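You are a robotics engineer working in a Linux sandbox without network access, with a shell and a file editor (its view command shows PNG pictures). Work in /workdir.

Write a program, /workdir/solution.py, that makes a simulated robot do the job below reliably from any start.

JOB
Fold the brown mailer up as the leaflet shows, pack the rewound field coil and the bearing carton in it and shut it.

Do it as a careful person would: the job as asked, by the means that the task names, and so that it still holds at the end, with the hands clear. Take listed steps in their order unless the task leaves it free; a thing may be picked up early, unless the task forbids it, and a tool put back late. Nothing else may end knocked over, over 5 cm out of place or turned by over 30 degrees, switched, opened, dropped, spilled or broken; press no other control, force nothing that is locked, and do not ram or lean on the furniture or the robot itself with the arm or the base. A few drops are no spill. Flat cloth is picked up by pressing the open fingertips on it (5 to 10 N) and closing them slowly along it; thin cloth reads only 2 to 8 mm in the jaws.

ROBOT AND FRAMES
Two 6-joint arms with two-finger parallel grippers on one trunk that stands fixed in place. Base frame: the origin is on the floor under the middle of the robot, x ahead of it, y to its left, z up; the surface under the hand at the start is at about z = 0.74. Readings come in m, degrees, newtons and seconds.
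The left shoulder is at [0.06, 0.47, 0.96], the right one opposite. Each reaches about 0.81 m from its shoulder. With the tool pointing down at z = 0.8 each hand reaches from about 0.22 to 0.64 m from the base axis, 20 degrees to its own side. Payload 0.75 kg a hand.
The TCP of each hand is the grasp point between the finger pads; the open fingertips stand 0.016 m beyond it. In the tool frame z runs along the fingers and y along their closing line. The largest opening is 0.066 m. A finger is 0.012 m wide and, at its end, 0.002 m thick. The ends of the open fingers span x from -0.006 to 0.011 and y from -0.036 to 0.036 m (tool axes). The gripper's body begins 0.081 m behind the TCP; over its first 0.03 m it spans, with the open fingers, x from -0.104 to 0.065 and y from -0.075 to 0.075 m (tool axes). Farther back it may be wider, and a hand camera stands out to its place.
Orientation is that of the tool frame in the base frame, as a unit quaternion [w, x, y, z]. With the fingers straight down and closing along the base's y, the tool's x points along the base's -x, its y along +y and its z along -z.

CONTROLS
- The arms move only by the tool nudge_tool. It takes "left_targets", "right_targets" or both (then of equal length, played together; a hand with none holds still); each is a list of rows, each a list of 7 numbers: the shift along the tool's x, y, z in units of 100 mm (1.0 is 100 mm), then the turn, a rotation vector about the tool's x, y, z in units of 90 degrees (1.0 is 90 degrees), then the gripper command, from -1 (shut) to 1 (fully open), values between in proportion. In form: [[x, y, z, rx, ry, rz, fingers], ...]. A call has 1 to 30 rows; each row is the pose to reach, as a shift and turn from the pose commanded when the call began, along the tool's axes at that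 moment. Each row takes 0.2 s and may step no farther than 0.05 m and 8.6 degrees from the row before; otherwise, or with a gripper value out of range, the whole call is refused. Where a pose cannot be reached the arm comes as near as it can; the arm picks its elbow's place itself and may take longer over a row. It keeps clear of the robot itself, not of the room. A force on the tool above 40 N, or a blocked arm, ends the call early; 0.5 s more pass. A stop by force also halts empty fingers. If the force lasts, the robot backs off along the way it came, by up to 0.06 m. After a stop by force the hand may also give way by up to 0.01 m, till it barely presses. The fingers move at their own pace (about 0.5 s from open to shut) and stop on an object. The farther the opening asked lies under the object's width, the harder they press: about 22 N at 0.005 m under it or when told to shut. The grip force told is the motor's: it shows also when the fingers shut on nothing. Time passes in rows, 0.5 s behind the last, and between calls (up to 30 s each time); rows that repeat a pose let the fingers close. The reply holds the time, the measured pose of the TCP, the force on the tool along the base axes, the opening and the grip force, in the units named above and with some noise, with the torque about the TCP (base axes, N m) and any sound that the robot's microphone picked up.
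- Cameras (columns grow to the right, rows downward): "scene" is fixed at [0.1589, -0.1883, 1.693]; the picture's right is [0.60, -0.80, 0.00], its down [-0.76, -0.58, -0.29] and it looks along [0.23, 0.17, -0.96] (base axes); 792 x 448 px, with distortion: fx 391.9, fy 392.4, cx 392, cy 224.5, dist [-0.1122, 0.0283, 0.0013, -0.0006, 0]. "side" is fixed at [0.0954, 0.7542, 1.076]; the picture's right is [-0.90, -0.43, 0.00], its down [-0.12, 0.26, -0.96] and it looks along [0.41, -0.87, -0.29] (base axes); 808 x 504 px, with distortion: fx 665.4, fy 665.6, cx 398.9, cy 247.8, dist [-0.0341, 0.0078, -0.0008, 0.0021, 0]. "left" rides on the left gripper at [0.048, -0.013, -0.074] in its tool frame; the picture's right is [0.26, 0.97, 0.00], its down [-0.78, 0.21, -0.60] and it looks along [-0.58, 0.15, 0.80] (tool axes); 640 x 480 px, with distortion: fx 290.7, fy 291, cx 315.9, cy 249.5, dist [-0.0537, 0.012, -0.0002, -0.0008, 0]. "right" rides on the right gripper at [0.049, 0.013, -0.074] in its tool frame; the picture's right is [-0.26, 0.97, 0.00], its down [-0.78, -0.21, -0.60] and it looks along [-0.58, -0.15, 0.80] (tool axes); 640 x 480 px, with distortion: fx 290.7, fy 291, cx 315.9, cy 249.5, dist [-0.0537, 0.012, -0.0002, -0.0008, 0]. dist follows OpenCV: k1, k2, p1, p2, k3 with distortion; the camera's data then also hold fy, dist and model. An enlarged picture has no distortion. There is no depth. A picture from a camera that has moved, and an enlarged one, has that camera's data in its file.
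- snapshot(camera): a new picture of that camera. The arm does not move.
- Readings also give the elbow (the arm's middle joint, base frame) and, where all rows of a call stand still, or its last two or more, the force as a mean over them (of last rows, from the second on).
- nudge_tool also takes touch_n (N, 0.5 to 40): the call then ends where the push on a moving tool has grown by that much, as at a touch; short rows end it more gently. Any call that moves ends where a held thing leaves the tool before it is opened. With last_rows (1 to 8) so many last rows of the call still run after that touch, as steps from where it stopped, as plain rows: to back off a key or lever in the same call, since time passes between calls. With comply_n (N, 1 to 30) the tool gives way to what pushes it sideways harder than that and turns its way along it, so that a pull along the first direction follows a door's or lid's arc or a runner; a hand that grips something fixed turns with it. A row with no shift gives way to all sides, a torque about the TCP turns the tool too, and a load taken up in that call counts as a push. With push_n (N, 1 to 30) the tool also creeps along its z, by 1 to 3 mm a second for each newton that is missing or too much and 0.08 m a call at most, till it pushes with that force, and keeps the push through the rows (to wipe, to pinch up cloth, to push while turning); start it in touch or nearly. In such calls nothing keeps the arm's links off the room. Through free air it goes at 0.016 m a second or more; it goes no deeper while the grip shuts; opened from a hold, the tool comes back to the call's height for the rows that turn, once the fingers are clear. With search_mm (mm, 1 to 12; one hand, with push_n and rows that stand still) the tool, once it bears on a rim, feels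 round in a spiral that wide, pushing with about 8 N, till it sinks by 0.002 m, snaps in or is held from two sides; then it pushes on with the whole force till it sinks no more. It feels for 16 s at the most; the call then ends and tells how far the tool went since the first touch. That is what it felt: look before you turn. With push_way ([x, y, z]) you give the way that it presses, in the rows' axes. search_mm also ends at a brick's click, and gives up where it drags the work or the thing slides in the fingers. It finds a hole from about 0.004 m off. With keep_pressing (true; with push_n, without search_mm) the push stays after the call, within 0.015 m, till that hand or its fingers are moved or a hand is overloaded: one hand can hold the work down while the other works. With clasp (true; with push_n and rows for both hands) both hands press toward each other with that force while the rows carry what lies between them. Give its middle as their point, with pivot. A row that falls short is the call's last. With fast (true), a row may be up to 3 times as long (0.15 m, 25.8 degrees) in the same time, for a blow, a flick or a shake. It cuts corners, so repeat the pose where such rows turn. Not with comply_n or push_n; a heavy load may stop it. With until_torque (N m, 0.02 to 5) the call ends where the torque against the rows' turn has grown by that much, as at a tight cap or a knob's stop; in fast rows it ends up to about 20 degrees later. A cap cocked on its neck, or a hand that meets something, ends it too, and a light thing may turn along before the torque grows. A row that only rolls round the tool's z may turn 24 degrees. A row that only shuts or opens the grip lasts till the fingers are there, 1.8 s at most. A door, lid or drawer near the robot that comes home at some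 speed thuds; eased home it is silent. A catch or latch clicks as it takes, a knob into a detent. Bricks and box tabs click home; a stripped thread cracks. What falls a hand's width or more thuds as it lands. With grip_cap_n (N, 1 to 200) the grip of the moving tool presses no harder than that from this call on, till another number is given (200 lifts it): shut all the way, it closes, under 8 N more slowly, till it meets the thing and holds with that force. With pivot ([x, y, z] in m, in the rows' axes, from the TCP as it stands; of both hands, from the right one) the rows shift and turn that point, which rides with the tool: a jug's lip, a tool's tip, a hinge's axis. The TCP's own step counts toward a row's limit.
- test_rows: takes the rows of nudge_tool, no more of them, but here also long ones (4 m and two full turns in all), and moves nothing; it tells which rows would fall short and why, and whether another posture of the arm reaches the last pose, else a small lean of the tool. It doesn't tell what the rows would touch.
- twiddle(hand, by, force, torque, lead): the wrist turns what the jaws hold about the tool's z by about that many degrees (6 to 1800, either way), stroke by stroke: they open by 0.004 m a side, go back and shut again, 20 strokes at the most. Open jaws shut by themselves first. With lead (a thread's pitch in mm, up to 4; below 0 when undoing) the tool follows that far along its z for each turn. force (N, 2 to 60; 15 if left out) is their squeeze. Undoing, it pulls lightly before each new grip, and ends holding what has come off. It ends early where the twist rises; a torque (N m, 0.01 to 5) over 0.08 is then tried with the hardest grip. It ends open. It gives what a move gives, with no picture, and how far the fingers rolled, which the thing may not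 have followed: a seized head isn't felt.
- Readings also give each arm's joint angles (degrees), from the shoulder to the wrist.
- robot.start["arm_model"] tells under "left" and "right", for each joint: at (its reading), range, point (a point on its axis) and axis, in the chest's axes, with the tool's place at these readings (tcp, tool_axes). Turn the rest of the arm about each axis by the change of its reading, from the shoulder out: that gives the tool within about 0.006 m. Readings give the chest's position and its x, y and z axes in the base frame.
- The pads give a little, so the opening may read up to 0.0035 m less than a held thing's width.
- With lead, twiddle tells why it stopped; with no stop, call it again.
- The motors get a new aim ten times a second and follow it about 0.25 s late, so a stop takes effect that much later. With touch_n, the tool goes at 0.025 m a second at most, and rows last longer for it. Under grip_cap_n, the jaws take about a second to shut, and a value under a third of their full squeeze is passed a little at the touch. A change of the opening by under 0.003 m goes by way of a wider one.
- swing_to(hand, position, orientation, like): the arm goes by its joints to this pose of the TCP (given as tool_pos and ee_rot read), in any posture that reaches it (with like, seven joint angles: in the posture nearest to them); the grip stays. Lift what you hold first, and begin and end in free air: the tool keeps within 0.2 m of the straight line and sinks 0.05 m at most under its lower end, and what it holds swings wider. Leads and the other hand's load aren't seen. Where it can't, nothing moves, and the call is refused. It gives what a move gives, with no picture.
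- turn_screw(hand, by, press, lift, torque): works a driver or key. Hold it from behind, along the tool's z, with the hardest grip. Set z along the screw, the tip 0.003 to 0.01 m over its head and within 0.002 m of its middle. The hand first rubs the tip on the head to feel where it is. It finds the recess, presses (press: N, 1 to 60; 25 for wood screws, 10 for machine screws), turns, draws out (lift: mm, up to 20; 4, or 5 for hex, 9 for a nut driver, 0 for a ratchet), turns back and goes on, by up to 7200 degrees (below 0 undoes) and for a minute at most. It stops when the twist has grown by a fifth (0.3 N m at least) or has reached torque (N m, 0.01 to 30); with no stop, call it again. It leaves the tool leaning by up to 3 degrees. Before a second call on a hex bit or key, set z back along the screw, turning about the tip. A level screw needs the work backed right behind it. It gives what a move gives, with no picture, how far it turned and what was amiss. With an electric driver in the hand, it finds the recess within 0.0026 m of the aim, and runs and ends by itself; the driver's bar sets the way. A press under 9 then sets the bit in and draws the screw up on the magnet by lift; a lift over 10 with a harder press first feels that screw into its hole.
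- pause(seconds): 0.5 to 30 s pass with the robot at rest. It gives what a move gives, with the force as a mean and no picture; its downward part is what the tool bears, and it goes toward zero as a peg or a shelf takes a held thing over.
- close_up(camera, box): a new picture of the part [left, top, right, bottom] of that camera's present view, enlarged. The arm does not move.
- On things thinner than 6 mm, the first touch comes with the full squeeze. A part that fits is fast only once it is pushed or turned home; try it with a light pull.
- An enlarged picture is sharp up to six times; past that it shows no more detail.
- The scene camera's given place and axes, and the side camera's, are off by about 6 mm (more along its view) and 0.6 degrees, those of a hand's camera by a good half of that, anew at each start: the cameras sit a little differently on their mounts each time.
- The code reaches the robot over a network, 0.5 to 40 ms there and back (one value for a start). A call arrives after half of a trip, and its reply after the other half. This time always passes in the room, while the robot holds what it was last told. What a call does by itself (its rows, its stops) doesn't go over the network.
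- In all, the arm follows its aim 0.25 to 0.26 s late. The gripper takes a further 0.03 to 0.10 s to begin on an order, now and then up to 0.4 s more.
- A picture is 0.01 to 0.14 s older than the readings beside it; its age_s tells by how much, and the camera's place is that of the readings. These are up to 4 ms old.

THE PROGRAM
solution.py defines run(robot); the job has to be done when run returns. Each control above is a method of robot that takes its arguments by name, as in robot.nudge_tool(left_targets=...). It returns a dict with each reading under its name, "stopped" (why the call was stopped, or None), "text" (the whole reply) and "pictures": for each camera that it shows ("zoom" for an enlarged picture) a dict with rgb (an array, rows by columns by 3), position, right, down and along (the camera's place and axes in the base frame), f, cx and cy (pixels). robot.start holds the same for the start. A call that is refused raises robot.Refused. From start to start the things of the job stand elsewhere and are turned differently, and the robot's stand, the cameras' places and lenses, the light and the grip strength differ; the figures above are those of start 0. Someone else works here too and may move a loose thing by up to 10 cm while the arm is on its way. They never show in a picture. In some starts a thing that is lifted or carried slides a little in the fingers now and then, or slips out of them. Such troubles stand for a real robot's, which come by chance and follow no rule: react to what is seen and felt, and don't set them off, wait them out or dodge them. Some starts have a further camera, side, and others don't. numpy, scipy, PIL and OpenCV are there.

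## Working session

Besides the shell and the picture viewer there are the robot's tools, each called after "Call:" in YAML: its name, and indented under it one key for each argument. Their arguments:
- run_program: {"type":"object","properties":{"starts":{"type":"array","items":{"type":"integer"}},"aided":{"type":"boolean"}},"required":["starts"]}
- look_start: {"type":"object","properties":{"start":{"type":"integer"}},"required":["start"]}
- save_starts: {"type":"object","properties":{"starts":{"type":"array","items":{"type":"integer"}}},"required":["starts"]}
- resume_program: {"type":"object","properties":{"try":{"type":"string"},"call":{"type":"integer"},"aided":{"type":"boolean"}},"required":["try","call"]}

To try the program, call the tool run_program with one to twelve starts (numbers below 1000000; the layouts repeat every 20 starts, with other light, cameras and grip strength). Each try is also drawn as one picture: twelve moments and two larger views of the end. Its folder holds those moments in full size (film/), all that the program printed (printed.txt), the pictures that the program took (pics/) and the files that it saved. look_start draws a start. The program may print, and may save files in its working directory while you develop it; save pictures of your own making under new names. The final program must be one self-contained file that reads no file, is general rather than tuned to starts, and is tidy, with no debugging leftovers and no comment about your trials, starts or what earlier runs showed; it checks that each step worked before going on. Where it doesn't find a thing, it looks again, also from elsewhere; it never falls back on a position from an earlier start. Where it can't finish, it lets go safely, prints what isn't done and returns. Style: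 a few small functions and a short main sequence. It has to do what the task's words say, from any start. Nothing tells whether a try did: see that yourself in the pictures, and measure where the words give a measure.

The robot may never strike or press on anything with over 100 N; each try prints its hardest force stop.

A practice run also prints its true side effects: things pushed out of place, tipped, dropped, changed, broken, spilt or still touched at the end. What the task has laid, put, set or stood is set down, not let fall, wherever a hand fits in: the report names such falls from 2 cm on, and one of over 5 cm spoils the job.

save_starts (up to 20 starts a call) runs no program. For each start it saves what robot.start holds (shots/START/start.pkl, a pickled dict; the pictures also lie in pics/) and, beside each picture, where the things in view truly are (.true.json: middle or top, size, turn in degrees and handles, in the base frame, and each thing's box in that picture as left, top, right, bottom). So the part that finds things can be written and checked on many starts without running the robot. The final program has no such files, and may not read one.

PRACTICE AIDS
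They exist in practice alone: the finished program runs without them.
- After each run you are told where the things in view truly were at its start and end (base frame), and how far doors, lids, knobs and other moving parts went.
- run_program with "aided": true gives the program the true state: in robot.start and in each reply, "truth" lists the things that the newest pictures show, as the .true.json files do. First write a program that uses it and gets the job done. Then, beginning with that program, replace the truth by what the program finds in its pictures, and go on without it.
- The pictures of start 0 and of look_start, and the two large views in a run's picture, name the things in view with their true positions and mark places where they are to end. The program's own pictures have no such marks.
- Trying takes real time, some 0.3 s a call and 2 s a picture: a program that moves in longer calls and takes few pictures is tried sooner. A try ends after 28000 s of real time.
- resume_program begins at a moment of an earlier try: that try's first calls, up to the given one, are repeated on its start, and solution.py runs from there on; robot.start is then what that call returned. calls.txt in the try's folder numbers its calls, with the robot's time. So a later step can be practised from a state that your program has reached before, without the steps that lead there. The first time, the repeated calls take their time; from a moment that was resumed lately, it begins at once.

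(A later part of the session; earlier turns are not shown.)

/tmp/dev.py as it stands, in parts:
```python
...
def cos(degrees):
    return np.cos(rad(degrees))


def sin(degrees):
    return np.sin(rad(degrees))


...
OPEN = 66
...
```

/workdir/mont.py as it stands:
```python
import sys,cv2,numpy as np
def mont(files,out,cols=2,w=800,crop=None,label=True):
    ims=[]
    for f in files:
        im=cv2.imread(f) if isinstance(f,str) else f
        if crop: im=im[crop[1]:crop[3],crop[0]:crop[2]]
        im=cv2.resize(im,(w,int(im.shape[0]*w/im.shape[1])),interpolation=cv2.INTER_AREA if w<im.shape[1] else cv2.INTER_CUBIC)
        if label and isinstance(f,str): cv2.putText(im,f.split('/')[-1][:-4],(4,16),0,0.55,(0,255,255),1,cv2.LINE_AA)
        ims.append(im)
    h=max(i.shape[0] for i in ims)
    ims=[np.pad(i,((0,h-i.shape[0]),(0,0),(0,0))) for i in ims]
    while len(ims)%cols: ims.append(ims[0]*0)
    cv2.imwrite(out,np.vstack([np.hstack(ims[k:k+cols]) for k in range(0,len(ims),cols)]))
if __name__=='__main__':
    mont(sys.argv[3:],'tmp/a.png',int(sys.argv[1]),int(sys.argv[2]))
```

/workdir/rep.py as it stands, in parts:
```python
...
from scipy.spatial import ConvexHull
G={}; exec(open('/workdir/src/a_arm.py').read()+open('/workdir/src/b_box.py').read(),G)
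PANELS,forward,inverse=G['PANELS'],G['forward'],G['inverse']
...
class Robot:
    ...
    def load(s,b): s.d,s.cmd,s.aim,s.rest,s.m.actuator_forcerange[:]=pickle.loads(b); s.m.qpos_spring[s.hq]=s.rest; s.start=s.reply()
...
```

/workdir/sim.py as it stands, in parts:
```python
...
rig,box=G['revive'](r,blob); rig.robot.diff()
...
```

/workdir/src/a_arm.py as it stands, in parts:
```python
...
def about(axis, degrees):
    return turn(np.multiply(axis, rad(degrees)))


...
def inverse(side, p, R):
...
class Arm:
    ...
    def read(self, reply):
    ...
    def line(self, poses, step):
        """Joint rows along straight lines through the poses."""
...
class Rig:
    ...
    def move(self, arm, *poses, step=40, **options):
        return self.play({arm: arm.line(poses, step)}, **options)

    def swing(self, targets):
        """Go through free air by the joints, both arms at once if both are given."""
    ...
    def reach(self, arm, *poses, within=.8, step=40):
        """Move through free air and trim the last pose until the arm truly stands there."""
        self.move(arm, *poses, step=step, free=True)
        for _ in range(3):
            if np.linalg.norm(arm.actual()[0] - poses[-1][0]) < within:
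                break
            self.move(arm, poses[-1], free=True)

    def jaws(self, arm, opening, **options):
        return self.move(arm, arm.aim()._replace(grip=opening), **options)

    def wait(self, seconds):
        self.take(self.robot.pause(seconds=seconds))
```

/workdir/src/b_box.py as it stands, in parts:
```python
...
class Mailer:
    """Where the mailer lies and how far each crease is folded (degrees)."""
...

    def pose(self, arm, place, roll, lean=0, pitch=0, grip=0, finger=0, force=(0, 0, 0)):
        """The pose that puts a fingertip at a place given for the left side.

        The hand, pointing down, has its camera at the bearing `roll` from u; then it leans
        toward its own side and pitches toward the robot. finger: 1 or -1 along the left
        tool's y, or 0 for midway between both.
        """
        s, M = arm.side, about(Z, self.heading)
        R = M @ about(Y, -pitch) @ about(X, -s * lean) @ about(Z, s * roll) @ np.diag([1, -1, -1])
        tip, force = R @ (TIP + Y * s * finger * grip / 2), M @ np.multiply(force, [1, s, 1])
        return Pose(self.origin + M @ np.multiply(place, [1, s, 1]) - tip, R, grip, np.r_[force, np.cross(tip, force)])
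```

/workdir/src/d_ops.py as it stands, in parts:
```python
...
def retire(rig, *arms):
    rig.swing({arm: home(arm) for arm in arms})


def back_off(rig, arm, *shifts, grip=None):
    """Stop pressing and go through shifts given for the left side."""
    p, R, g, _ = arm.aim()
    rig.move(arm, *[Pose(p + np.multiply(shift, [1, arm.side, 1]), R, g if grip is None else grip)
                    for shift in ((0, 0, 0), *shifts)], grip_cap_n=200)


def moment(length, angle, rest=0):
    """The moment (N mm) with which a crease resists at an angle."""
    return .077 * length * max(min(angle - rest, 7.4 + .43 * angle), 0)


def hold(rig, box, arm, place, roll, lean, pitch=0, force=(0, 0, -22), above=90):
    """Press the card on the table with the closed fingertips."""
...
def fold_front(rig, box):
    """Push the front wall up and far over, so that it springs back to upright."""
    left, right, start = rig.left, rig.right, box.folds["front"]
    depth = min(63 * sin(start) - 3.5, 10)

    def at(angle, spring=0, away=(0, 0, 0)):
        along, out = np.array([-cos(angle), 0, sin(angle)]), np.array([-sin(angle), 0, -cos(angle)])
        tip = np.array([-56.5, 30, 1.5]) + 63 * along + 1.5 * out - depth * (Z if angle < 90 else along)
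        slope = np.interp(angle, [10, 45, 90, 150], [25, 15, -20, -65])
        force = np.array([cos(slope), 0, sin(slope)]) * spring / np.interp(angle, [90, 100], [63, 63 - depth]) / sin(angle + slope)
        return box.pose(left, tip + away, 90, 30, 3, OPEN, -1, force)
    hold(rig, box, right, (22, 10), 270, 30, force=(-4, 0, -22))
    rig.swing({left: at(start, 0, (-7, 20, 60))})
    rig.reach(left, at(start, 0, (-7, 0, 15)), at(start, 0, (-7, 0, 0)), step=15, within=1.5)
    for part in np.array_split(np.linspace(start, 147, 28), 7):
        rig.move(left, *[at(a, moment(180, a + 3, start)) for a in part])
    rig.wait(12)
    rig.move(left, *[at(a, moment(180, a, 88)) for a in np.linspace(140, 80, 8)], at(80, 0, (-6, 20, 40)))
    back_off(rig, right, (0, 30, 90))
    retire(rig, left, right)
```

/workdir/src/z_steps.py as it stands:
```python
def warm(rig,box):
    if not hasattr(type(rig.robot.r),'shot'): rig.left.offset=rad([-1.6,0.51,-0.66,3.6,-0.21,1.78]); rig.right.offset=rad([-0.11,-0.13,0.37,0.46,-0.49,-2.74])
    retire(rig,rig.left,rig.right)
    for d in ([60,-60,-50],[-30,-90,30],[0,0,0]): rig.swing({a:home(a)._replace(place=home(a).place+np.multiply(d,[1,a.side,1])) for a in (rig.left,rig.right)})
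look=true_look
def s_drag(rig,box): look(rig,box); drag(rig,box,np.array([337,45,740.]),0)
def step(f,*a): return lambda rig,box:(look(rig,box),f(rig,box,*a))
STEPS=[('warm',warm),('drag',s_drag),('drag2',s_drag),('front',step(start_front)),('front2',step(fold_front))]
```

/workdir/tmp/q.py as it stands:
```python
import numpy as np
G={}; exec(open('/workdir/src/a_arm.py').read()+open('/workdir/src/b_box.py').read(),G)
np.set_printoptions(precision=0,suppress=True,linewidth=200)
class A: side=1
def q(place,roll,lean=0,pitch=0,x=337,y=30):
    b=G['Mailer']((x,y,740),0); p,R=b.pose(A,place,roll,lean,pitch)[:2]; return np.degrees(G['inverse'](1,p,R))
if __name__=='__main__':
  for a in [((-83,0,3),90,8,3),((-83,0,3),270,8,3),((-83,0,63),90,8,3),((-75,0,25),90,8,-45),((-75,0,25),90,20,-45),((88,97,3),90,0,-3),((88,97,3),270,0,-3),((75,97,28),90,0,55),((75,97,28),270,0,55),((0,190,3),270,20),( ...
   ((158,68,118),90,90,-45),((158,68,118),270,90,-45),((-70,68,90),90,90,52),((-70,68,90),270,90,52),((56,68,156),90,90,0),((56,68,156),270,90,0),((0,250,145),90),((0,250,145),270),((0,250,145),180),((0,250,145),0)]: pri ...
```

```bash
cd /workdir && python3 - <<'E'
s=open('src/d_ops.py').read()
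s=s.replace("return box.pose(left, tip + away, 90, 30, 3, OPEN, -1, force)","return box.pose(left, tip + away, 90, np.interp(angle, [30, 100], [10, 22]), 3, OPEN, -1, force)").replace("(22, 10), 270, 30","(32, 10), 270, 30")
s+='''

def fold_back(rig, box):
    """Tip the blank by its front wall, get a finger under the lid, and push the back wall far over."""
    left, right, front = rig.left, rig.right, box.folds["front"]

    def top(tip, height=0, grip=0, press=0):
        slope = front - tip
        return box.pose(left, (-56.5 - 45 * cos(slope), 35, 1.5 + 45 * sin(slope) + height), 90, 0, tip, grip, force=-press * Z)

    def at(angle, radius=81, v=66, spring=0, away=(0, 0, 0)):
        slope = np.interp(angle, [20, 45, 90, 110, 150], [-60, -25, 25, 66, 76])
        force = -np.array([cos(slope), 0, sin(slope)]) * spring / radius / sin(angle - slope)
        lean = np.interp(angle, [2, 45, 70, 110, 148], [55, 88, 97, 106, 130])
        return box.pose(right, np.array([56.5 + radius * cos(angle), v, radius * sin(angle)]) + away, 0, lean,
                        np.interp(angle, [10, 45, 110, 150], [15, 52, 118, 152]), np.interp(angle, [90, 125], [OPEN, 46]), -1, force)
    rig.swing({left: top(0, 60, 50), right: at(2.5, 125, 170, 0, (0, 0, 70))})
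    rig.move(right, at(2.5, 125, 150), free=True)
    rig.reach(left, top(0, 0, 50), within=1.5)
    rig.jaws(left, 0, grip_cap_n=15)
    rig.move(left, top(0, 0, 0, 4), top(6, 0, 0, 4), top(12, 0, 0, 4))
    rig.move(right, at(2.5, 125, 116), step=20)
    rig.move(left, top(7), top(7, 0, 40), top(7, 0, 40), top(7, 50, 40), grip_cap_n=200)
    hold(rig, box, left, (-18, -30), 0, 15, 12, force=(3, 0, -22), above=95)
    rig.move(right, *[at(a, 124, 116, moment(180, a * .75)) for a in (8, 15, 25, 35, 45)])
    rig.move(right, at(45, 100, 90, moment(180, 38)), at(45, spring=moment(180, 42)), step=15)
    for part in np.array_split(np.linspace(50, 110, 12), 3):
        rig.move(right, *[at(a, spring=moment(180, a)) for a in part])
    back_off(rig, left, (0, 10, 20), (-10, 110, 80))
    for part in np.array_split(np.linspace(114, 148, 8), 2):
        rig.move(right, *[at(a, spring=moment(180, a)) for a in part])
    rig.wait(12)
    rig.move(right, *[at(a, spring=moment(180, a, 88)) for a in np.linspace(140, 78, 9)], at(78, 81, 160))
    retire(rig, left, right)
'''
open('src/d_ops.py','w').write(s)
s=open('src/z_steps.py').read()
s=s.replace("('front2',step(fold_front))]","('front2',step(fold_front)),('back',step(fold_back))]")
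open('src/z_steps.py','w').write(s)
E
python3 sim.py front2 back x=345 y=42 film=3 "set={'front':11}" "views=((250,20),)" span=.5 rng=-62,-8 | tail -36
```

```text
12 t23 L4 tip(-68,29,40.3) e(0.1,-1.1,1.1) op66.4 | F=46
13 t24 L4 tip(-50,29,53.1) e(0.5,-1.3,1.2) op66.5 | F=66 at=(344,43,1,h-0,t0)
14 t26 L4 tip(-31,28,58.1) e(-2.2,-1.6,0.5) op66.6 | F=84
15 t27 L4 tip(-10,29,56.5) e(-0.8,-1.0,0.6) op66.7 | F=106 at=(344,43,0,h-0,t0)
16 t28 L4 tip(7,29,48.5) e(-0.7,-1.0,0.7) op66.6 | F=127
17 t30 L4 tip(17,28,39.9) e(-4.0,-1.5,5.7) op66.7 | F=140 lfe=-1 rfe=-1 at=(345,43,0,h-0,t0)
18 t42 | rt=1 ri=1 at=(346,42,0,h-0,t0)
19 t44 L10 tip(-41,49,97.1) e(0.5,-0.6,0.5) op66.0 | F=83 rt=0 ri=0 at=(341,49,0,h1,t0)
20 t46 R5 tip(32,-40,95.5) e(0.1,-0.0,0.0) op-1.0 | 
21 t51 L26 tip(5,230,144.8) e(0.2,-0.2,0.1) op66.0 R26 tip(5,-274,144.6) e(-0.2,0.1,-0.1) op66.0 | 
== front2 44s q4>29 F=83 lfe=-1 rfe=-1 at=(341,49,0,h1,t0) 
    floor / R-f1 19.3; floor / R-f-1 21.8; front l / L-f-1 497.5; front / L-f-1 553.8
22 t58 L30 tip(-63,35,106.3) e(-0.9,-0.4,0.1) op50.0 R30 tip(126,-149,108.5) e(-0.2,-0.2,-0.3) op66.0 | 
23 t60 L7 tip(-63,35,106.3) e(-0.9,-0.4,0.1) op50.0 R7 tip(174,-151,101.4) e(-0.2,-0.2,-0.3) op66.0 | at=(341,49,1,h1,t0)
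24 t61 R3 tip(174,-131,31.6) e(-0.5,0.4,-0.1) op66.0 | 
25 t62 L3 tip(-61,34,46.9) e(0.6,-0.9,0.8) op50.0 | 
26 t63 L1 tip(-60,34,46.7) e(2.0,-0.6,0.6) op2.8 | F=86
27 t64 L3 tip(-68,34,45.6) e(3.4,-0.6,1.6) op2.7 | F=77 B=-1 at=(341,49,2,h1,t1)
28 t65 R2 tip(182,-107,31.2) e(7.7,-9.9,-0.4) op66.0 | F=78 at=(342,52,1,h3,t1)
29 t66 L5 tip(-67,35,95.1) e(0.1,0.1,-0.1) op40.0 | F=81 B=0 at=(337,56,1,h4,t0)
30 t69 L14 tip(-18,-30,99.3) e(0.1,0.1,0.1) op-1.0 | 
31 t71 L4 tip(-18,-30,11.8) e(0.3,-0.5,0.5) op-1.0 | 
32 t72 L4 tip(-18,-29,4.1) e(-0.4,1.2,-0.2) op-1.1 | at=(337,56,0,h4,t0)
33 t74 R8 tip(104,-106,107.2) e(-13.5,9.1,-0.7) op66.0 | F=82
34 t76 R6 tip(103,-77,98.3) e(14.7,-12.6,20.3) op66.0 | rt=-1 at=(338,57,0,h4,t0)
35 t77 R4 tip(59,-77,116.5) e(2.2,-8.0,32.5) op66.0 | rt=0 at=(339,60,1,h4,t0)
36 t78 R4 tip(-4,-68,108.0) e(-29.0,5.3,30.2) op66.1 | rfe=0 rt=-1 ri=1 at=(341,62,0,h4,t0)
37 t80 R4 tip(-34,-67,96.7) e(-37.7,7.9,32.5) op54.6 | at=(342,64,0,h5,t0)
38 t81 L5 tip(-25,80,84.3) e(0.3,-0.2,0.0) op-1.0 | lfe=0 ro=-1 ri=2 at=(348,69,1,h5,t0)
39 t82 R4 tip(-24,-66,66.1) e(-14.9,10.7,16.6) op44.5 | F=117 lo=-1 rfe=-1 rbe=2 rw=1 ro=2 rt=1 ri=0 at=(352,71,3,h5,t2)
40 t84 R4 tip(-31,-69,43.4) e(-9.8,12.2,15.5) op44.0 | F=119 lo=0 at=(359,70,3,h7,t2)
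41 t96 | F=107 rfe=2 rbe=0 rw=0 ro=0 rt=0 at=(359,70,1,h8,t0)
42 t100 R21 tip(40,-136,121.1) e(-0.3,29.6,38.1) op66.0 | F=82 lw=1 rfe=6 at=(364,73,1,h6,t0)
43 t106 L26 tip(13,224,144.2) e(-0.5,0.2,-0.5) op66.0 R26 tip(2,-282,144.7) e(0.2,-0.4,-0.0) op66.0 | 
== back 55s q4>27 F=82 lw=1 rfe=6 at=(364,73,1,h6,t0) 
    front l / L-f-1 7.1; front / L-f1 21.8; front / L-f-1 20.1; R wing / R-f1 3.4; floor / L-f1 18.9; floor / L-f-1 35.3; R inner / R-d405 115.0; R inner tab1 / R-d405 11.0; L-rail / R-f-1 29.5; R front ear / R-f-1 27.5; front r / R-f1 15.1; R front ear / R-f1 4.4; front r / R-f-1 1.3; R-d405 / table 33.8
```

View /workdir/tmp/a.png

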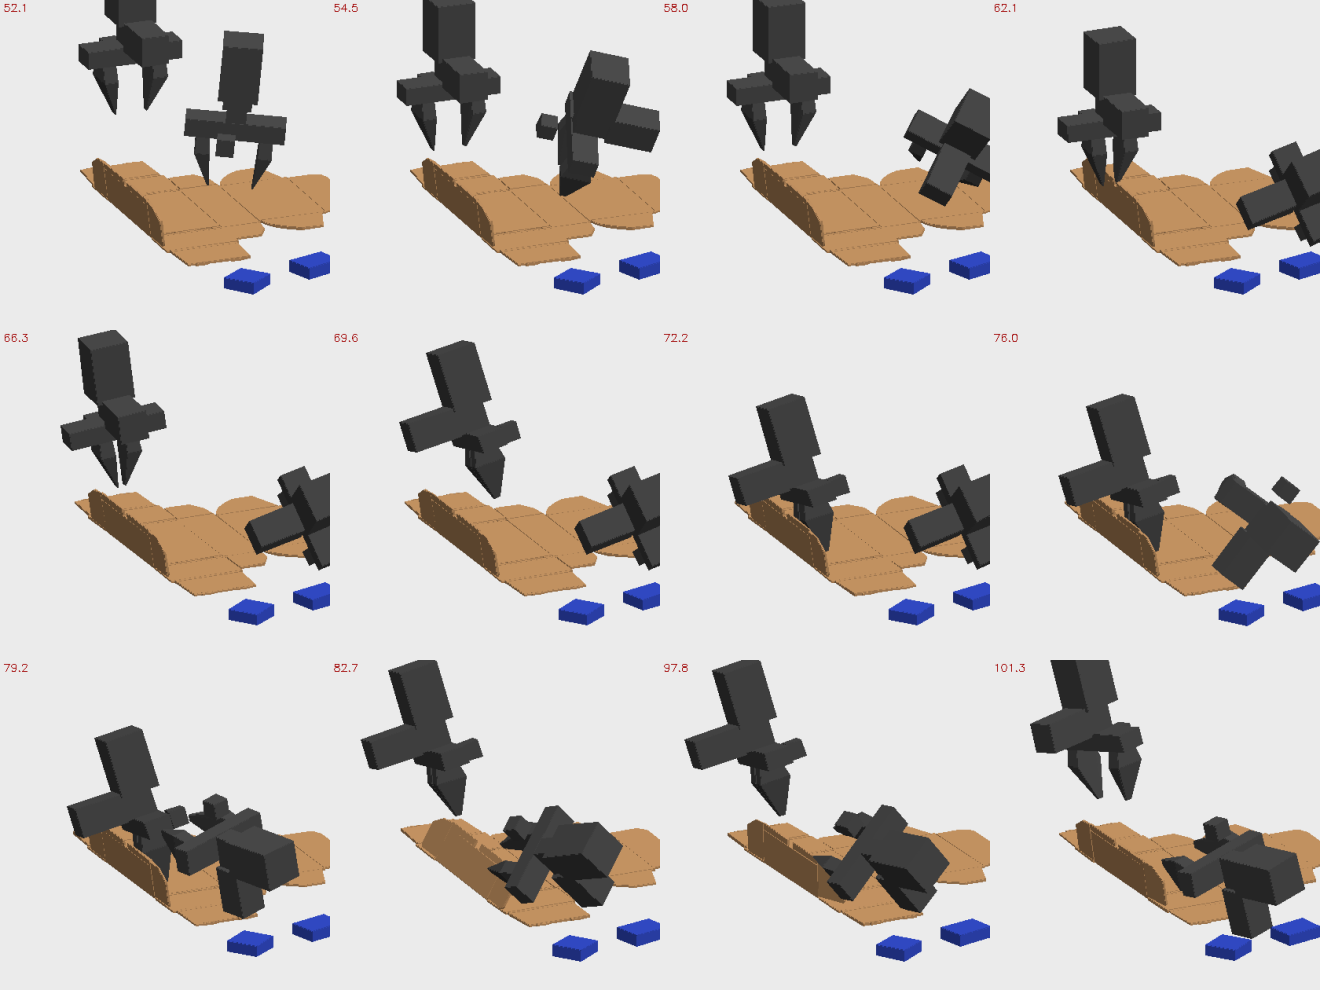

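```bash
cd /workdir && python3 - <<'E'
import sys,pickle; sys.path.insert(0,'tmp')
from q import *
st=pickle.load(open('shots/0/start.pkl','rb')); print([j['range'] for j in st['arm_model']['right']['joints']] if 'joints' in st['arm_model']['right'] else st['arm_model']['right'])
for a in [((182,148,24),180,62,0),((182,118,24),180,62,10),((143,116,86),180,88,45),((56,66,81),180,100,95),((16,66,70),180,112,120),((-12,66,43),180,130,150),((-12,66,43),180,130,140),((-12,66,43),170,130,150),((-12,66,43),190,130,150),((-12,66,43),195,130,150)]: print(a,q(*a,x=345,y=-42),q(*a,x=345,y=-10))
E
```

```text
{'at': [33.95, 4.84, 0.0, 100.53, -0.06, 75.46, 33.76], 'range': [[-175.0, 175.0], [-104.0, 70.0], [0.0, 0.0], [2.0, 178.0], [-175.0, 175.0], [-105.0, 126.0], [-175.0, 175.0]], 'point': [[0.06, -0.47, -0.048], [0.06, -0.47, 0.0], [0.06, -0.47, 0.0], [0.1302, -0.4227, 0.2939], [0.2902, -0.315, 0.2409], [0.3702, -0.2612, 0.2144], [0.369, -0.2621, 0.1097]], 'axis': [[0.0, 0.0, 1.0], [-0.5585, 0.8295, 0.0], [0.0, 0.0, 0.0], [-0.5585, 0.8295, 0.0], [0.7998, 0.5386, -0.2651], [-0.5588, 0.8293, -0.001], [-0.0114, -0.0089, -0.9999]], 'slides': [False, False, False, False, False, False, False], 'tcp': [0.3679, -0.2629, 0.0147], 'tool_axes': [[-0.9999, -0.0028, 0.0107], [-0.0029, 1.0, -0.0089], [-0.0106, -0.0089, -0.9999]]}
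((182, 148, 24), 180, 62, 0) [-20.  57.  77. -81.  57.  36.] [-17.  56.  80. -80.  59.  39.]
((182, 118, 24), 180, 62, 10) [-24.  57.  78. -89.  50.  48.] [-21.  55.  82. -88.  53.  51.]
((143, 116, 86), 180, 88, 45) [ -23.   57.   87. -109.   75.  101.] [ -19.   55.   90. -107.   77.  102.]
((56, 66, 81), 180, 100, 95) [ -32.   56.   91. -108.   78.  154.] [ -28.   54.   96. -105.   80.  156.]
((16, 66, 70), 180, 112, 120) [-34.  52.  93. -96.  73. 173.] [-30.  50.  98. -93.  75. 176.]
((-12, 66, 43), 180, 130, 150) [ -40.   44.   97.  -78.   54. -175.] [ -36.   41.  102.  -78.   56. -171.]
((-12, 66, 43), 180, 130, 140) [-38.  48.  92. -76.  62. 176.] [-35.  45.  97. -76.  63. 180.]
((-12, 66, 43), 170, 130, 150) [ -40.   44.   97.  -78.   54. -165.] [ -36.   41.  102.  -78.   56. -161.]
((-12, 66, 43), 190, 130, 150) [-40.  44.  97. -78.  54. 174.] [-36.  41. 102. -78.  56. 179.]
((-12, 66, 43), 195, 130, 150) [-40.  44.  97. -78.  54. 169.] [-36.  41. 102. -78.  56. 174.]
```

```bash
cd /workdir && python3 - <<'E'
s=open('src/d_ops.py').read()
a=s.index("def fold_back")
s=s[:a]+'''def fold_back(rig, box):
    """Tip the blank by its front wall, get a finger under the lid, and push the back wall far over."""
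    left, right, front = rig.left, rig.right, box.folds["front"]

    def top(tip, height=0, grip=0, force=(0, 0, 0)):
        place = -56.5 - 45 * cos(front - tip), 35, 1.5 + 45 * sin(front - tip) + height
        return box.pose(left, place, 90, 0, 90 - front + .4 * tip, grip, force=force)

    def at(angle, radius=81, v=66, spring=0, away=(0, 0, 0)):
        slope = np.interp(angle, [20, 45, 90, 110, 150], [-60, -25, 25, 66, 76])
        force = -np.array([cos(slope), 0, sin(slope)]) * spring / radius / sin(angle - slope)
        roll, lean, pitch, grip = (np.interp(angle, [11, 45, 70, 100, 125, 148], row) for row in (
            [180, 180, 180, 180, 194, 203], [62, 88, 97, 103, 115, 130], [8, 52, 77, 105, 128, 150], [OPEN] * 4 + [46] * 2))
        return box.pose(right, np.array([56.5 + radius * cos(angle), v, radius * sin(angle)]) + away, roll, lean, pitch, grip, -1, force)
    rig.swing({left: top(0, 60, 50), right: at(11, 122, 180, 0, (0, 0, 70))})
    rig.move(right, at(11, 122, 155), free=True)
    rig.reach(left, top(0, 0, 50), within=1.5)
    rig.jaws(left, 0, grip_cap_n=15)
    rig.move(left, top(0, force=-5 * Z), top(9, force=(-1.5, 0, -5)), top(19, force=(-1.5, 0, -5)))
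    rig.move(right, at(11, 122, 116), at(15, 122, 116), step=20)
    rig.move(left, top(13), top(13, 0, 40), top(13, 0, 40), top(13, 50, 40), grip_cap_n=200)
    hold(rig, box, left, (-18, -30), 0, 15, 12, force=(3, 0, -22), above=95)
    rig.move(right, *[at(a, 122, 116, moment(180, a * .75)) for a in (20, 28, 36, 45)])
    rig.move(right, at(45, 100, 90, moment(180, 38)), at(45, spring=moment(180, 42)), step=15)
    for part in np.array_split(np.linspace(50, 110, 12), 3):
        rig.move(right, *[at(a, spring=moment(180, a)) for a in part])
    back_off(rig, left, (0, 10, 20), (-10, 110, 80))
    for part in np.array_split(np.linspace(114, 148, 8), 2):
        rig.move(right, *[at(a, spring=moment(180, a)) for a in part])
    rig.wait(12)
    rig.move(right, *[at(a, spring=moment(180, a, 88)) for a in np.linspace(140, 78, 9)], at(78, 81, 160))
    retire(rig, left, right)
'''
open('src/d_ops.py','w').write(s)
E
python3 sim.py back back film=3 "views=((250,20),)" span=.5 rng=-48,-8 | tail -26
```

```text
22 t55 L15 tip(-63,34,106.3) e(-1.0,-0.6,0.1) op50.0 R15 tip(181,-196,64.2) e(0.3,-1.0,-0.3) op66.0 | 
23 t56 R3 tip(212,-184,39.4) e(30.5,-14.0,43.4) op66.0 | 
24 t57 L3 tip(-61,34,47.0) e(0.7,-0.9,0.8) op50.0 | 
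25 t58 L1 tip(-62,34,46.6) e(0.5,-0.5,0.5) op2.7 | at=(342,49,1,h1,t0)
26 t59 L3 tip(-71,34,44.5) e(5.0,-0.5,2.5) op2.8 | F=77 B=-1 at=(341,49,6,h1,t6)
27 t60 R4 tip(221,-154,44.1) e(38.5,-24.9,40.8) op66.0 | 
28 t62 L5 tip(-72,35,93.7) e(0.0,0.2,-0.1) op40.0 | F=81 B=0 at=(338,49,1,h1,t0)
29 t65 L14 tip(-18,-30,99.3) e(0.1,0.1,0.0) op-1.0 | 
30 t66 L4 tip(-18,-30,11.8) e(0.4,-0.4,0.5) op-1.0 | 
31 t68 L4 tip(-18,-29,4.1) e(-0.3,1.3,-0.2) op-1.1 | F=82 at=(339,49,0,h1,t0)
32 t69 R7 tip(157,-109,57.6) e(-11.5,8.4,-8.2) op66.0 | 
33 t71 R6 tip(148,-70,54.7) e(7.8,-2.4,17.5) op66.0 | 
34 t73 R5 tip(82,-38,64.9) e(-36.4,25.2,0.4) op66.0 | at=(339,49,1,h1,t0)
35 t74 R4 tip(31,-36,61.4) e(-58.2,24.6,-20.7) op66.0 | at=(339,49,0,h1,t0)
36 t75 R4 tip(-2,-45,51.1) e(-54.8,13.5,-32.1) op58.0 | 
37 t77 L5 tip(-25,80,84.3) e(0.3,-0.2,0.0) op-1.0 | at=(339,49,1,h1,t0)
38 t78 R4 tip(-21,-58,33.5) e(-44.4,-0.1,-36.7) op46.0 | 
39 t79 R4 tip(-29,-62,16.6) e(-31.4,-7.7,-34.7) op46.0 | 
40 t91 | 
41 t95 R15 tip(108,-155,73.3) e(2.1,-0.1,-2.8) op66.0 | 
42 t99 L17 tip(13,224,144.2) e(-0.6,0.2,-0.5) op66.0 R17 tip(-1,-276,141.0) e(-2.9,5.0,-3.6) op66.0 | 
== back 47s q4>27 F=82 lfe=-1 rfe=-1 at=(339,49,1,h1,t0) 
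    R-rail / table 155.8; front / L-f1 22.9; front / L-f-1 10.0; front l / L-f-1 7.6; floor / L-f1 5.5; floor / L-f-1 17.1; rewound field coil / R-wrist 15.4; R-cube / table 16.8; R back ear / R-cube 13.3; R outer / R-cube 8.5
```

```bash
cd /workdir && sed -i 's/roll, lean, pitch, grip, -1, force)/roll, lean, pitch, grip, 1, force)/' src/d_ops.py && python3 sim.py back back film=3 "views=((250,20),)" span=.5 rng=-44,-8 | tail -26
```

```text
22 t55 L15 tip(-63,34,106.3) e(-1.0,-0.6,0.1) op50.0 R15 tip(173,-165,121.8) e(0.3,-0.8,-0.3) op66.0 | 
23 t56 R3 tip(171,-139,52.1) e(-0.8,0.9,-0.0) op66.0 | 
24 t57 L3 tip(-61,34,47.0) e(0.7,-0.9,0.8) op50.0 | 
25 t58 L1 tip(-62,34,46.6) e(0.5,-0.5,0.5) op2.7 | at=(342,49,1,h1,t0)
26 t59 L3 tip(-71,34,44.5) e(5.0,-0.5,2.5) op2.8 | F=77 B=-1 at=(341,49,6,h1,t6)
27 t60 R3 tip(176,-113,58.3) e(7.7,-11.1,-2.2) op66.1 | F=78 rw=1 at=(341,51,7,h3,t7)
28 t61 L5 tip(-72,35,93.7) e(0.0,0.2,-0.1) op40.0 | F=81 B=0 rw=0 at=(340,52,1,h4,t0)
29 t65 L14 tip(-18,-30,99.3) e(0.1,0.1,0.0) op-1.0 | 
30 t66 L4 tip(-18,-30,11.8) e(0.4,-0.4,0.5) op-1.0 | 
31 t67 L4 tip(-18,-29,4.1) e(-0.3,1.3,-0.2) op-1.1 | at=(340,52,0,h4,t0)
32 t69 R7 tip(102,-106,105.1) e(-14.5,9.2,-1.4) op66.0 | F=82
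33 t71 R6 tip(57,-49,75.4) e(-29.7,15.7,-2.0) op66.0 | 
34 t72 R4 tip(4,-53,70.9) e(-51.4,16.7,-11.9) op66.0 | at=(341,52,0,h4,t0)
35 t74 R4 tip(-30,-60,64.0) e(-54.4,12.8,-13.9) op65.8 | F=74 at=(341,52,1,h4,t0)
36 t75 R4 tip(-45,-62,57.0) e(-45.8,13.3,-9.9) op57.5 | F=68 lfe=0 at=(341,52,0,h4,t0)
37 t76 L5 tip(-25,80,84.3) e(0.3,-0.2,0.0) op-1.0 | at=(341,52,1,h4,t0)
38 t78 R4 tip(-45,-72,40.9) e(-31.4,5.2,-13.3) op45.5 | F=72 rfe=0 at=(337,50,1,h4,t0)
39 t79 R4 tip(-47,-89,15.5) e(-17.8,-8.4,-17.2) op45.6 | F=78 B=-1 lo=-1 rfe=-1 rbe=1 rw=1 ro=1 at=(330,42,1,h3,t1)
40 t91 | F=79 B=0 lo=0 ro=0 at=(333,40,1,h2,t0)
41 t94 R13 tip(41,-165,82.2) e(0.4,-0.5,-0.1) op66.0 | F=82 ri=1 at=(332,46,1,h1,t0)
42 t98 L18 tip(13,224,144.2) e(-0.6,0.2,-0.5) op66.0 R18 tip(2,-282,144.7) e(0.3,-0.4,-0.0) op66.0 | 
== back 47s q4>27 F=82 rfe=-1 rbe=1 rw=1 ri=1 at=(332,46,1,h1,t0) 
    front / L-f1 23.2; front / L-f-1 10.4; front l / L-f-1 9.6; R wing / R-f-1 2.1; floor / L-f1 9.8; floor / L-f-1 21.1; R front ear / R-f1 5.3; R outer / R-cube 10.0; front / R-f1 5.4; R top / R-cube 5.9; R inner / R-cube 9.9; R outer / R-f1 2.9
```

View /workdir/tmp/a.png

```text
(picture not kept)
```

```bash
cd /workdir && python3 - <<'E'
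s=open('src/b_box.py').read()
s=s.replace('''    def pose(self, arm,''','''    def tipped(self, pose, point, axis, angle):
        """Where a hand that holds the mailer goes when the mailer is turned about a line."""
        M = about(Z, self.heading)
        centre, R = self.origin + M @ point, about(M @ axis / np.linalg.norm(axis), angle)
        return pose._replace(place=centre + R @ (pose.place - centre), axes=R @ pose.axes)

    def pose(self, arm,''')
open('src/b_box.py','w').write(s)
s=open('src/d_ops.py').read()
a=s.index("    def top(tip"); b=s.index("    def at(angle, radius=81")
s=s[:a]+'''    def top(tip, height=0, grip=0):
        pose = box.pose(left, (-56.5 - 50 * cos(front), -50, 1.5 + 50 * sin(front) + height), 90, 12, 88 - front, grip)
        return box.tipped(pose, (51, 224, 0), (-232, 164, 0), tip)

'''+s[b:]
s=s.replace("[11, 45, 70, 100, 125, 148]","[4, 45, 70, 100, 125, 148]").replace("[62, 88, 97, 103, 115, 130], [8, 52","[52, 88, 97, 103, 115, 130], [4, 52")
a=s.index("    rig.swing({left: top(0, 60, 50)"); b=s.index("    hold(rig, box, left, (-18")
s=s[:a]+'''    rig.swing({left: top(0, 60, 50), right: at(4, 122, 180, 0, (0, 0, 70))})
    rig.move(right, at(4, 122, 152), free=True)
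    rig.reach(left, top(0, 0, 50), within=1.5)
    rig.jaws(left, 0)
    rig.move(left, top(5), top(10.5))
    rig.move(right, at(4, 122, 114), at(9, 122, 114), step=20)
    rig.move(left, top(5), top(1), top(1, 0, 40), top(1, 0, 40), top(0, 50, 40))
'''+s[b:]
open('src/d_ops.py','w').write(s)
E
python3 sim.py back back film=3 "views=((250,20),)" span=.5 rng=-44,-8 | tail -26
```

```text
22 t55 L15 tip(-64,-51,111.4) e(-1.8,-0.9,0.3) op50.0 R15 tip(177,-160,104.2) e(0.2,-0.8,-0.3) op66.0 | 
23 t56 R3 tip(175,-131,34.4) e(-0.9,1.0,-0.1) op66.0 | 
24 t57 L3 tip(-62,-51,52.1) e(0.8,-0.8,1.0) op50.0 | 
25 t58 L1 tip(-62,-51,51.7) e(0.6,-0.6,0.6) op2.7 | at=(342,49,1,h2,t0)
26 t59 L2 tip(-53,-37,102.5) e(1.0,1.0,-0.5) op2.7 | B=1 L=1 lw=1 at=(343,55,38,h1,t10)
27 t60 R3 tip(172,-96,46.1) e(-0.1,0.2,-0.0) op66.0 | 
28 t61 L6 tip(-62,-50,101.1) e(0.7,0.4,-0.0) op40.0 | lo=1 li=1 rw=2 at=(342,50,7,h3,t5)
29 t65 L14 tip(-18,-30,99.7) e(0.3,-0.3,0.4) op-1.0 | 
30 t66 L4 tip(-18,-30,11.7) e(0.3,-0.3,0.4) op-1.0 | 
31 t67 L4 tip(-17,-30,4.1) e(0.8,0.1,-0.2) op-1.1 | B=7 L=3 lo=0 li=0 rw=8 at=(342,50,1,h3,t0)
32 t70 R9 tip(116,-115,105.5) e(-0.9,0.1,-1.0) op66.2 | B=36 L=13 rw=15 at=(343,50,1,h3,t0)
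33 t71 R6 tip(109,-80,79.9) e(20.0,-15.4,2.2) op66.2 | B=35 L=9 lw=0 rw=9 at=(343,51,0,h3,t0)
34 t73 R4 tip(78,-82,87.6) e(19.5,-13.3,3.7) op66.3 | B=54 L=13 li=1 rw=8 at=(343,51,1,h3,t0)
35 t74 R4 tip(49,-85,85.2) e(21.7,-13.4,6.2) op66.4 | B=69 L=25 lt=1 at=(343,52,0,h3,t0)
36 t75 R4 tip(39,-87,79.4) e(34.9,-12.6,11.4) op59.4 | B=76 L=33 rw=11
37 t77 L5 tip(-25,80,84.2) e(0.3,-0.1,-0.0) op-1.0 | F=82 B=39 L=13 lfe=0 lo=-1 lt=0 li=0 rfe=0 rbe=-1 rw=6 ro=2 at=(241,89,7,h-10,t3)
38 t78 R4 tip(-36,-80,36.8) e(-21.8,-3.3,-17.3) op46.0 | B=35 L=20 lo=0 rw=15 at=(204,75,7,h0,t4)
39 t79 R4 tip(-36,-78,29.6) e(-8.0,1.5,-3.7) op45.7 | B=34 L=29 lo=-1 rw=34 ro=1 at=(194,67,13,h5,t11)
40 t91 | F=81 B=35 L=34 rw=31 at=(191,64,15,h5,t13)
41 t94 R13 tip(41,-165,82.1) e(0.4,-0.5,-0.2) op66.0 | F=82 L=13 lo=0 rw=12 ro=0 at=(204,61,1,h8,t0)
42 t98 L18 tip(13,224,144.1) e(-0.6,0.4,-0.6) op66.0 R18 tip(2,-282,144.7) e(0.3,-0.5,-0.0) op66.0 | L=12
== back 47s q4>27 F=82 B=35 L=12 rbe=-1 rw=12 at=(204,61,1,h8,t0) 
    front / L-f1 14.1; front r / L-f1 7.0; front / L-f-1 12.0; front r / L-f-1 9.1; R wing / R-f-1 15.1; floor / L-f-1 20.7; floor / L-f1 9.4; back / L-f-1 0.8; R back ear / R-f1 12.0; R-cube / table 12.7; R wing / R-f1 1.2
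```

```bash
cd /workdir && python3 - <<'E'
s=open('src/d_ops.py').read()
s=s.replace("[4, 45, 70, 100, 125, 148]","[5, 45, 70, 100, 125, 148]").replace("[52, 88, 97, 103, 115, 130], [4, 52","[60, 88, 97, 103, 115, 130], [4, 52")
a=s.index("    rig.swing({left: top(0, 60, 50)"); b=s.index("    back_off(rig, left, (0, 10, 20)")
s=s[:a]+'''    rig.swing({left: top(0, 60, 50), right: at(5, away=(0, 100, 80))})
    rig.move(right, at(5, away=(0, 80, 20)), free=True)
    rig.reach(left, top(0, 0, 50), within=1.5)
    rig.jaws(left, 0)
    rig.move(left, top(6), top(13))
    rig.move(right, at(5, away=(0, 45, 8)), at(5), step=20)
    rig.move(left, top(7), top(2), top(2, 0, 40), top(2, 0, 40), top(0, 50, 40))
    hold(rig, box, left, (-18, -30), 0, 15, 12, force=(3, 0, -22), above=95)
    for part in np.array_split(np.linspace(10, 110, 20), 5):
        rig.move(right, *[at(a, spring=moment(180, a)) for a in part])
'''+s[b:]
open('src/d_ops.py','w').write(s)
E
python3 sim.py back back film=3 "views=((250,20),)" span=.5 rng=-44,-8 | tail -22
```

```text
23 t56 R3 tip(135,-129,55.5) e(-0.5,0.4,-0.1) op66.0 | 
24 t57 L3 tip(-62,-51,52.1) e(0.8,-0.8,1.0) op50.0 | 
25 t58 L1 tip(-62,-51,51.7) e(0.6,-0.6,0.6) op2.7 | at=(342,49,1,h2,t0)
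26 t59 L2 tip(-50,-33,114.3) e(1.7,1.0,-0.5) op2.7 | B=1 L=1 lw=1 at=(345,57,47,h1,t13)
27 t60 R5 tip(134,-49,35.5) e(-0.7,0.4,-0.1) op66.0 | at=(344,57,47,h1,t13)
28 t62 L6 tip(-62,-50,101.1) e(0.5,0.3,-0.0) op40.0 | B=0 L=0 T=1 lo=2 lt=1 li=1 rbe=2 rw=1 at=(342,51,13,h3,t6)
29 t65 L14 tip(-18,-30,99.7) e(0.3,-0.3,0.4) op-1.0 | 
30 t66 L4 tip(-17,-30,12.1) e(0.6,-0.5,0.8) op-1.0 | L=-1 lo=1 rbe=4 at=(342,51,11,h3,t8)
31 t68 L4 tip(-16,-30,4.1) e(1.9,-0.4,-0.2) op-1.1 | B=14 L=1 T=0 lo=0 rbe=20 rw=5 at=(343,51,1,h3,t0)
32 t69 R4 tip(114,-56,63.3) e(-0.1,1.0,0.2) op66.2 | B=30 L=3 rbe=13 rw=8
33 t70 R5 tip(85,-64,78.1) e(-0.7,0.9,-0.4) op66.3 | B=48 L=6 lw=0 lt=0 rbe=5 rw=1
34 t72 R4 tip(54,-70,82.2) e(-1.3,-0.2,-1.3) op66.4 | B=71 L=5 li=0
35 t73 R4 tip(27,-73,75.4) e(1.2,-0.9,-2.7) op66.5 | B=90
36 t74 R4 tip(14,-75,67.2) e(11.1,-0.8,-0.3) op59.4 | B=104 at=(343,50,0,h3,t0)
37 t76 L5 tip(-25,80,84.2) e(0.3,-0.1,-0.1) op-1.0 | F=82 B=54 L=0 lfe=0 lo=-1 rfe=0 rbe=-1 rw=0 ro=1 at=(255,59,5,h-3,t3)
38 t77 R4 tip(-38,-82,35.8) e(-24.1,-4.9,-18.2) op46.1 | B=58 L=2 lo=0 rw=8 ro=0 at=(222,52,1,h7,t0)
39 t78 R4 tip(-33,-84,24.8) e(-5.0,-4.0,-8.3) op46.7 | B=53 L=4 rw=24 at=(215,47,1,h11,t0)
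40 t90 | L=5 lo=-1
41 t94 R13 tip(41,-165,82.3) e(0.5,-0.5,-0.1) op66.0 | B=52 L=-1 lo=0 rbe=3 rw=8 at=(225,51,1,h11,t0)
42 t98 L18 tip(13,224,144.1) e(-0.6,0.4,-0.6) op66.0 R18 tip(2,-282,144.7) e(0.2,-0.4,-0.0) op66.0 | B=51 lw=-1 at=(226,52,1,h11,t0)
== back 46s q4>27 F=82 B=51 L=-1 lw=-1 rbe=3 rw=8 at=(226,52,1,h11,t0) 
    front / L-f1 10.3; front r / L-f1 3.9; front / L-f-1 8.8; front r / L-f-1 6.4; R wing / R-f-1 3.7; R back ear / R-f-1 4.4; floor / L-f-1 20.0; floor / L-f1 8.0; R-f-1 / table 7.1; lid / R-f-1 11.5; L-cube / lid 0.7; R back ear / R-f1 8.1; R-cube / table 50.4; L-f-1 / lid 2.5; back / R-f-1 0.7
```

```bash
cd /workdir && python3 - <<'E'
s=open('src/b_box.py').read()
s=s.replace("force=(0, 0, 0)):","force=(0, 0, 0), skew=0):").replace("@ np.diag([1, -1, -1])\n","@ np.diag([1, -1, -1]) @ about(Y, skew)\n")
open('src/b_box.py','w').write(s)
s=open('src/d_ops.py').read()
a=s.index("    def at(angle, radius=81"); b=s.index("    rig.swing({left: top(0, 60, 50)")
s=s[:a]+'''    def at(angle, spring=0, away=(0, 0, 0)):
        radius, slope, roll, lean, pitch, skew, grip = (np.interp(angle, [5, 25, 45, 65, 96, 120, 132, 148], row) for row in (
            [92, 88, 84, 84, 84, 84, 84, 84], [-75, -50, -20, 15, 72, 78, 78, 78], [180] * 5 + [192, 197, 203],
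            [60, 78, 88, 92, 92, 95, 112, 130], [4, 28, 50, 70, 100, 122, 134, 150], [0, 5, 10, 10, 10, 10, 5, 0],
            [OPEN, OPEN, 50, 0, 0, 0, 28, 46]))
        force = -np.array([cos(slope), 0, sin(slope)]) * spring / radius / sin(angle - slope)
        tip = np.array([56.5 + radius * cos(angle), 66, radius * sin(angle)]) + away
        return box.pose(right, tip, roll, lean, pitch, grip, 1, force, skew)
'''+s[b:]
a=s.index("    for part in np.array_split(np.linspace(10, 110, 20), 5)")
s=s[:a]+'''    for part in np.array_split(np.linspace(10, 96, 20), 5):
        rig.move(right, *[at(a, moment(180, a)) for a in part])
    back_off(rig, left, (0, 10, 20), (-10, 110, 80))
    for part in np.array_split(np.linspace(100, 148, 16), 4):
        rig.move(right, *[at(a, moment(180, a)) for a in part])
    rig.wait(12)
    back = [at(a, moment(180, a, 88)) for a in np.linspace(144, 84, 13)]
    rig.move(right, *back)
    rig.jaws(right, 50)
    back_off(rig, right, (0, 100, 20))
    retire(rig, left, right)
'''
open('src/d_ops.py','w').write(s)
E
python3 - <<'E'
exec(open('/workdir/src/a_arm.py').read()+open('/workdir/src/b_box.py').read())
class A: side=-1
b=Mailer((345,42,740),0)
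for sk in (0,10): 
  P=b.pose(A,(56,66,84),180,92,100,skew=sk); print(-P.axes[:,2].round(2), np.degrees(inverse(-1,*P[:2])).round())
for r in (180,192):
  P=b.pose(A,(14,66,73),r,95,122,skew=10); print(-P.axes[:,2].round(2), np.degrees(inverse(-1,*P[:2])).round())
E
```

```text
[ 0.03 -1.    0.01] [  34.   53.   99.  118.   75. -165.]
[ 0.   -0.98  0.18] [  35.   47.  102.  115.   64. -162.]
[-0.02 -0.98  0.19] [ 39.  45. 111. 123.  64. 168.]
[ 0.01 -0.98  0.21] [  38.   45.  110.  120.   64. -178.]
```

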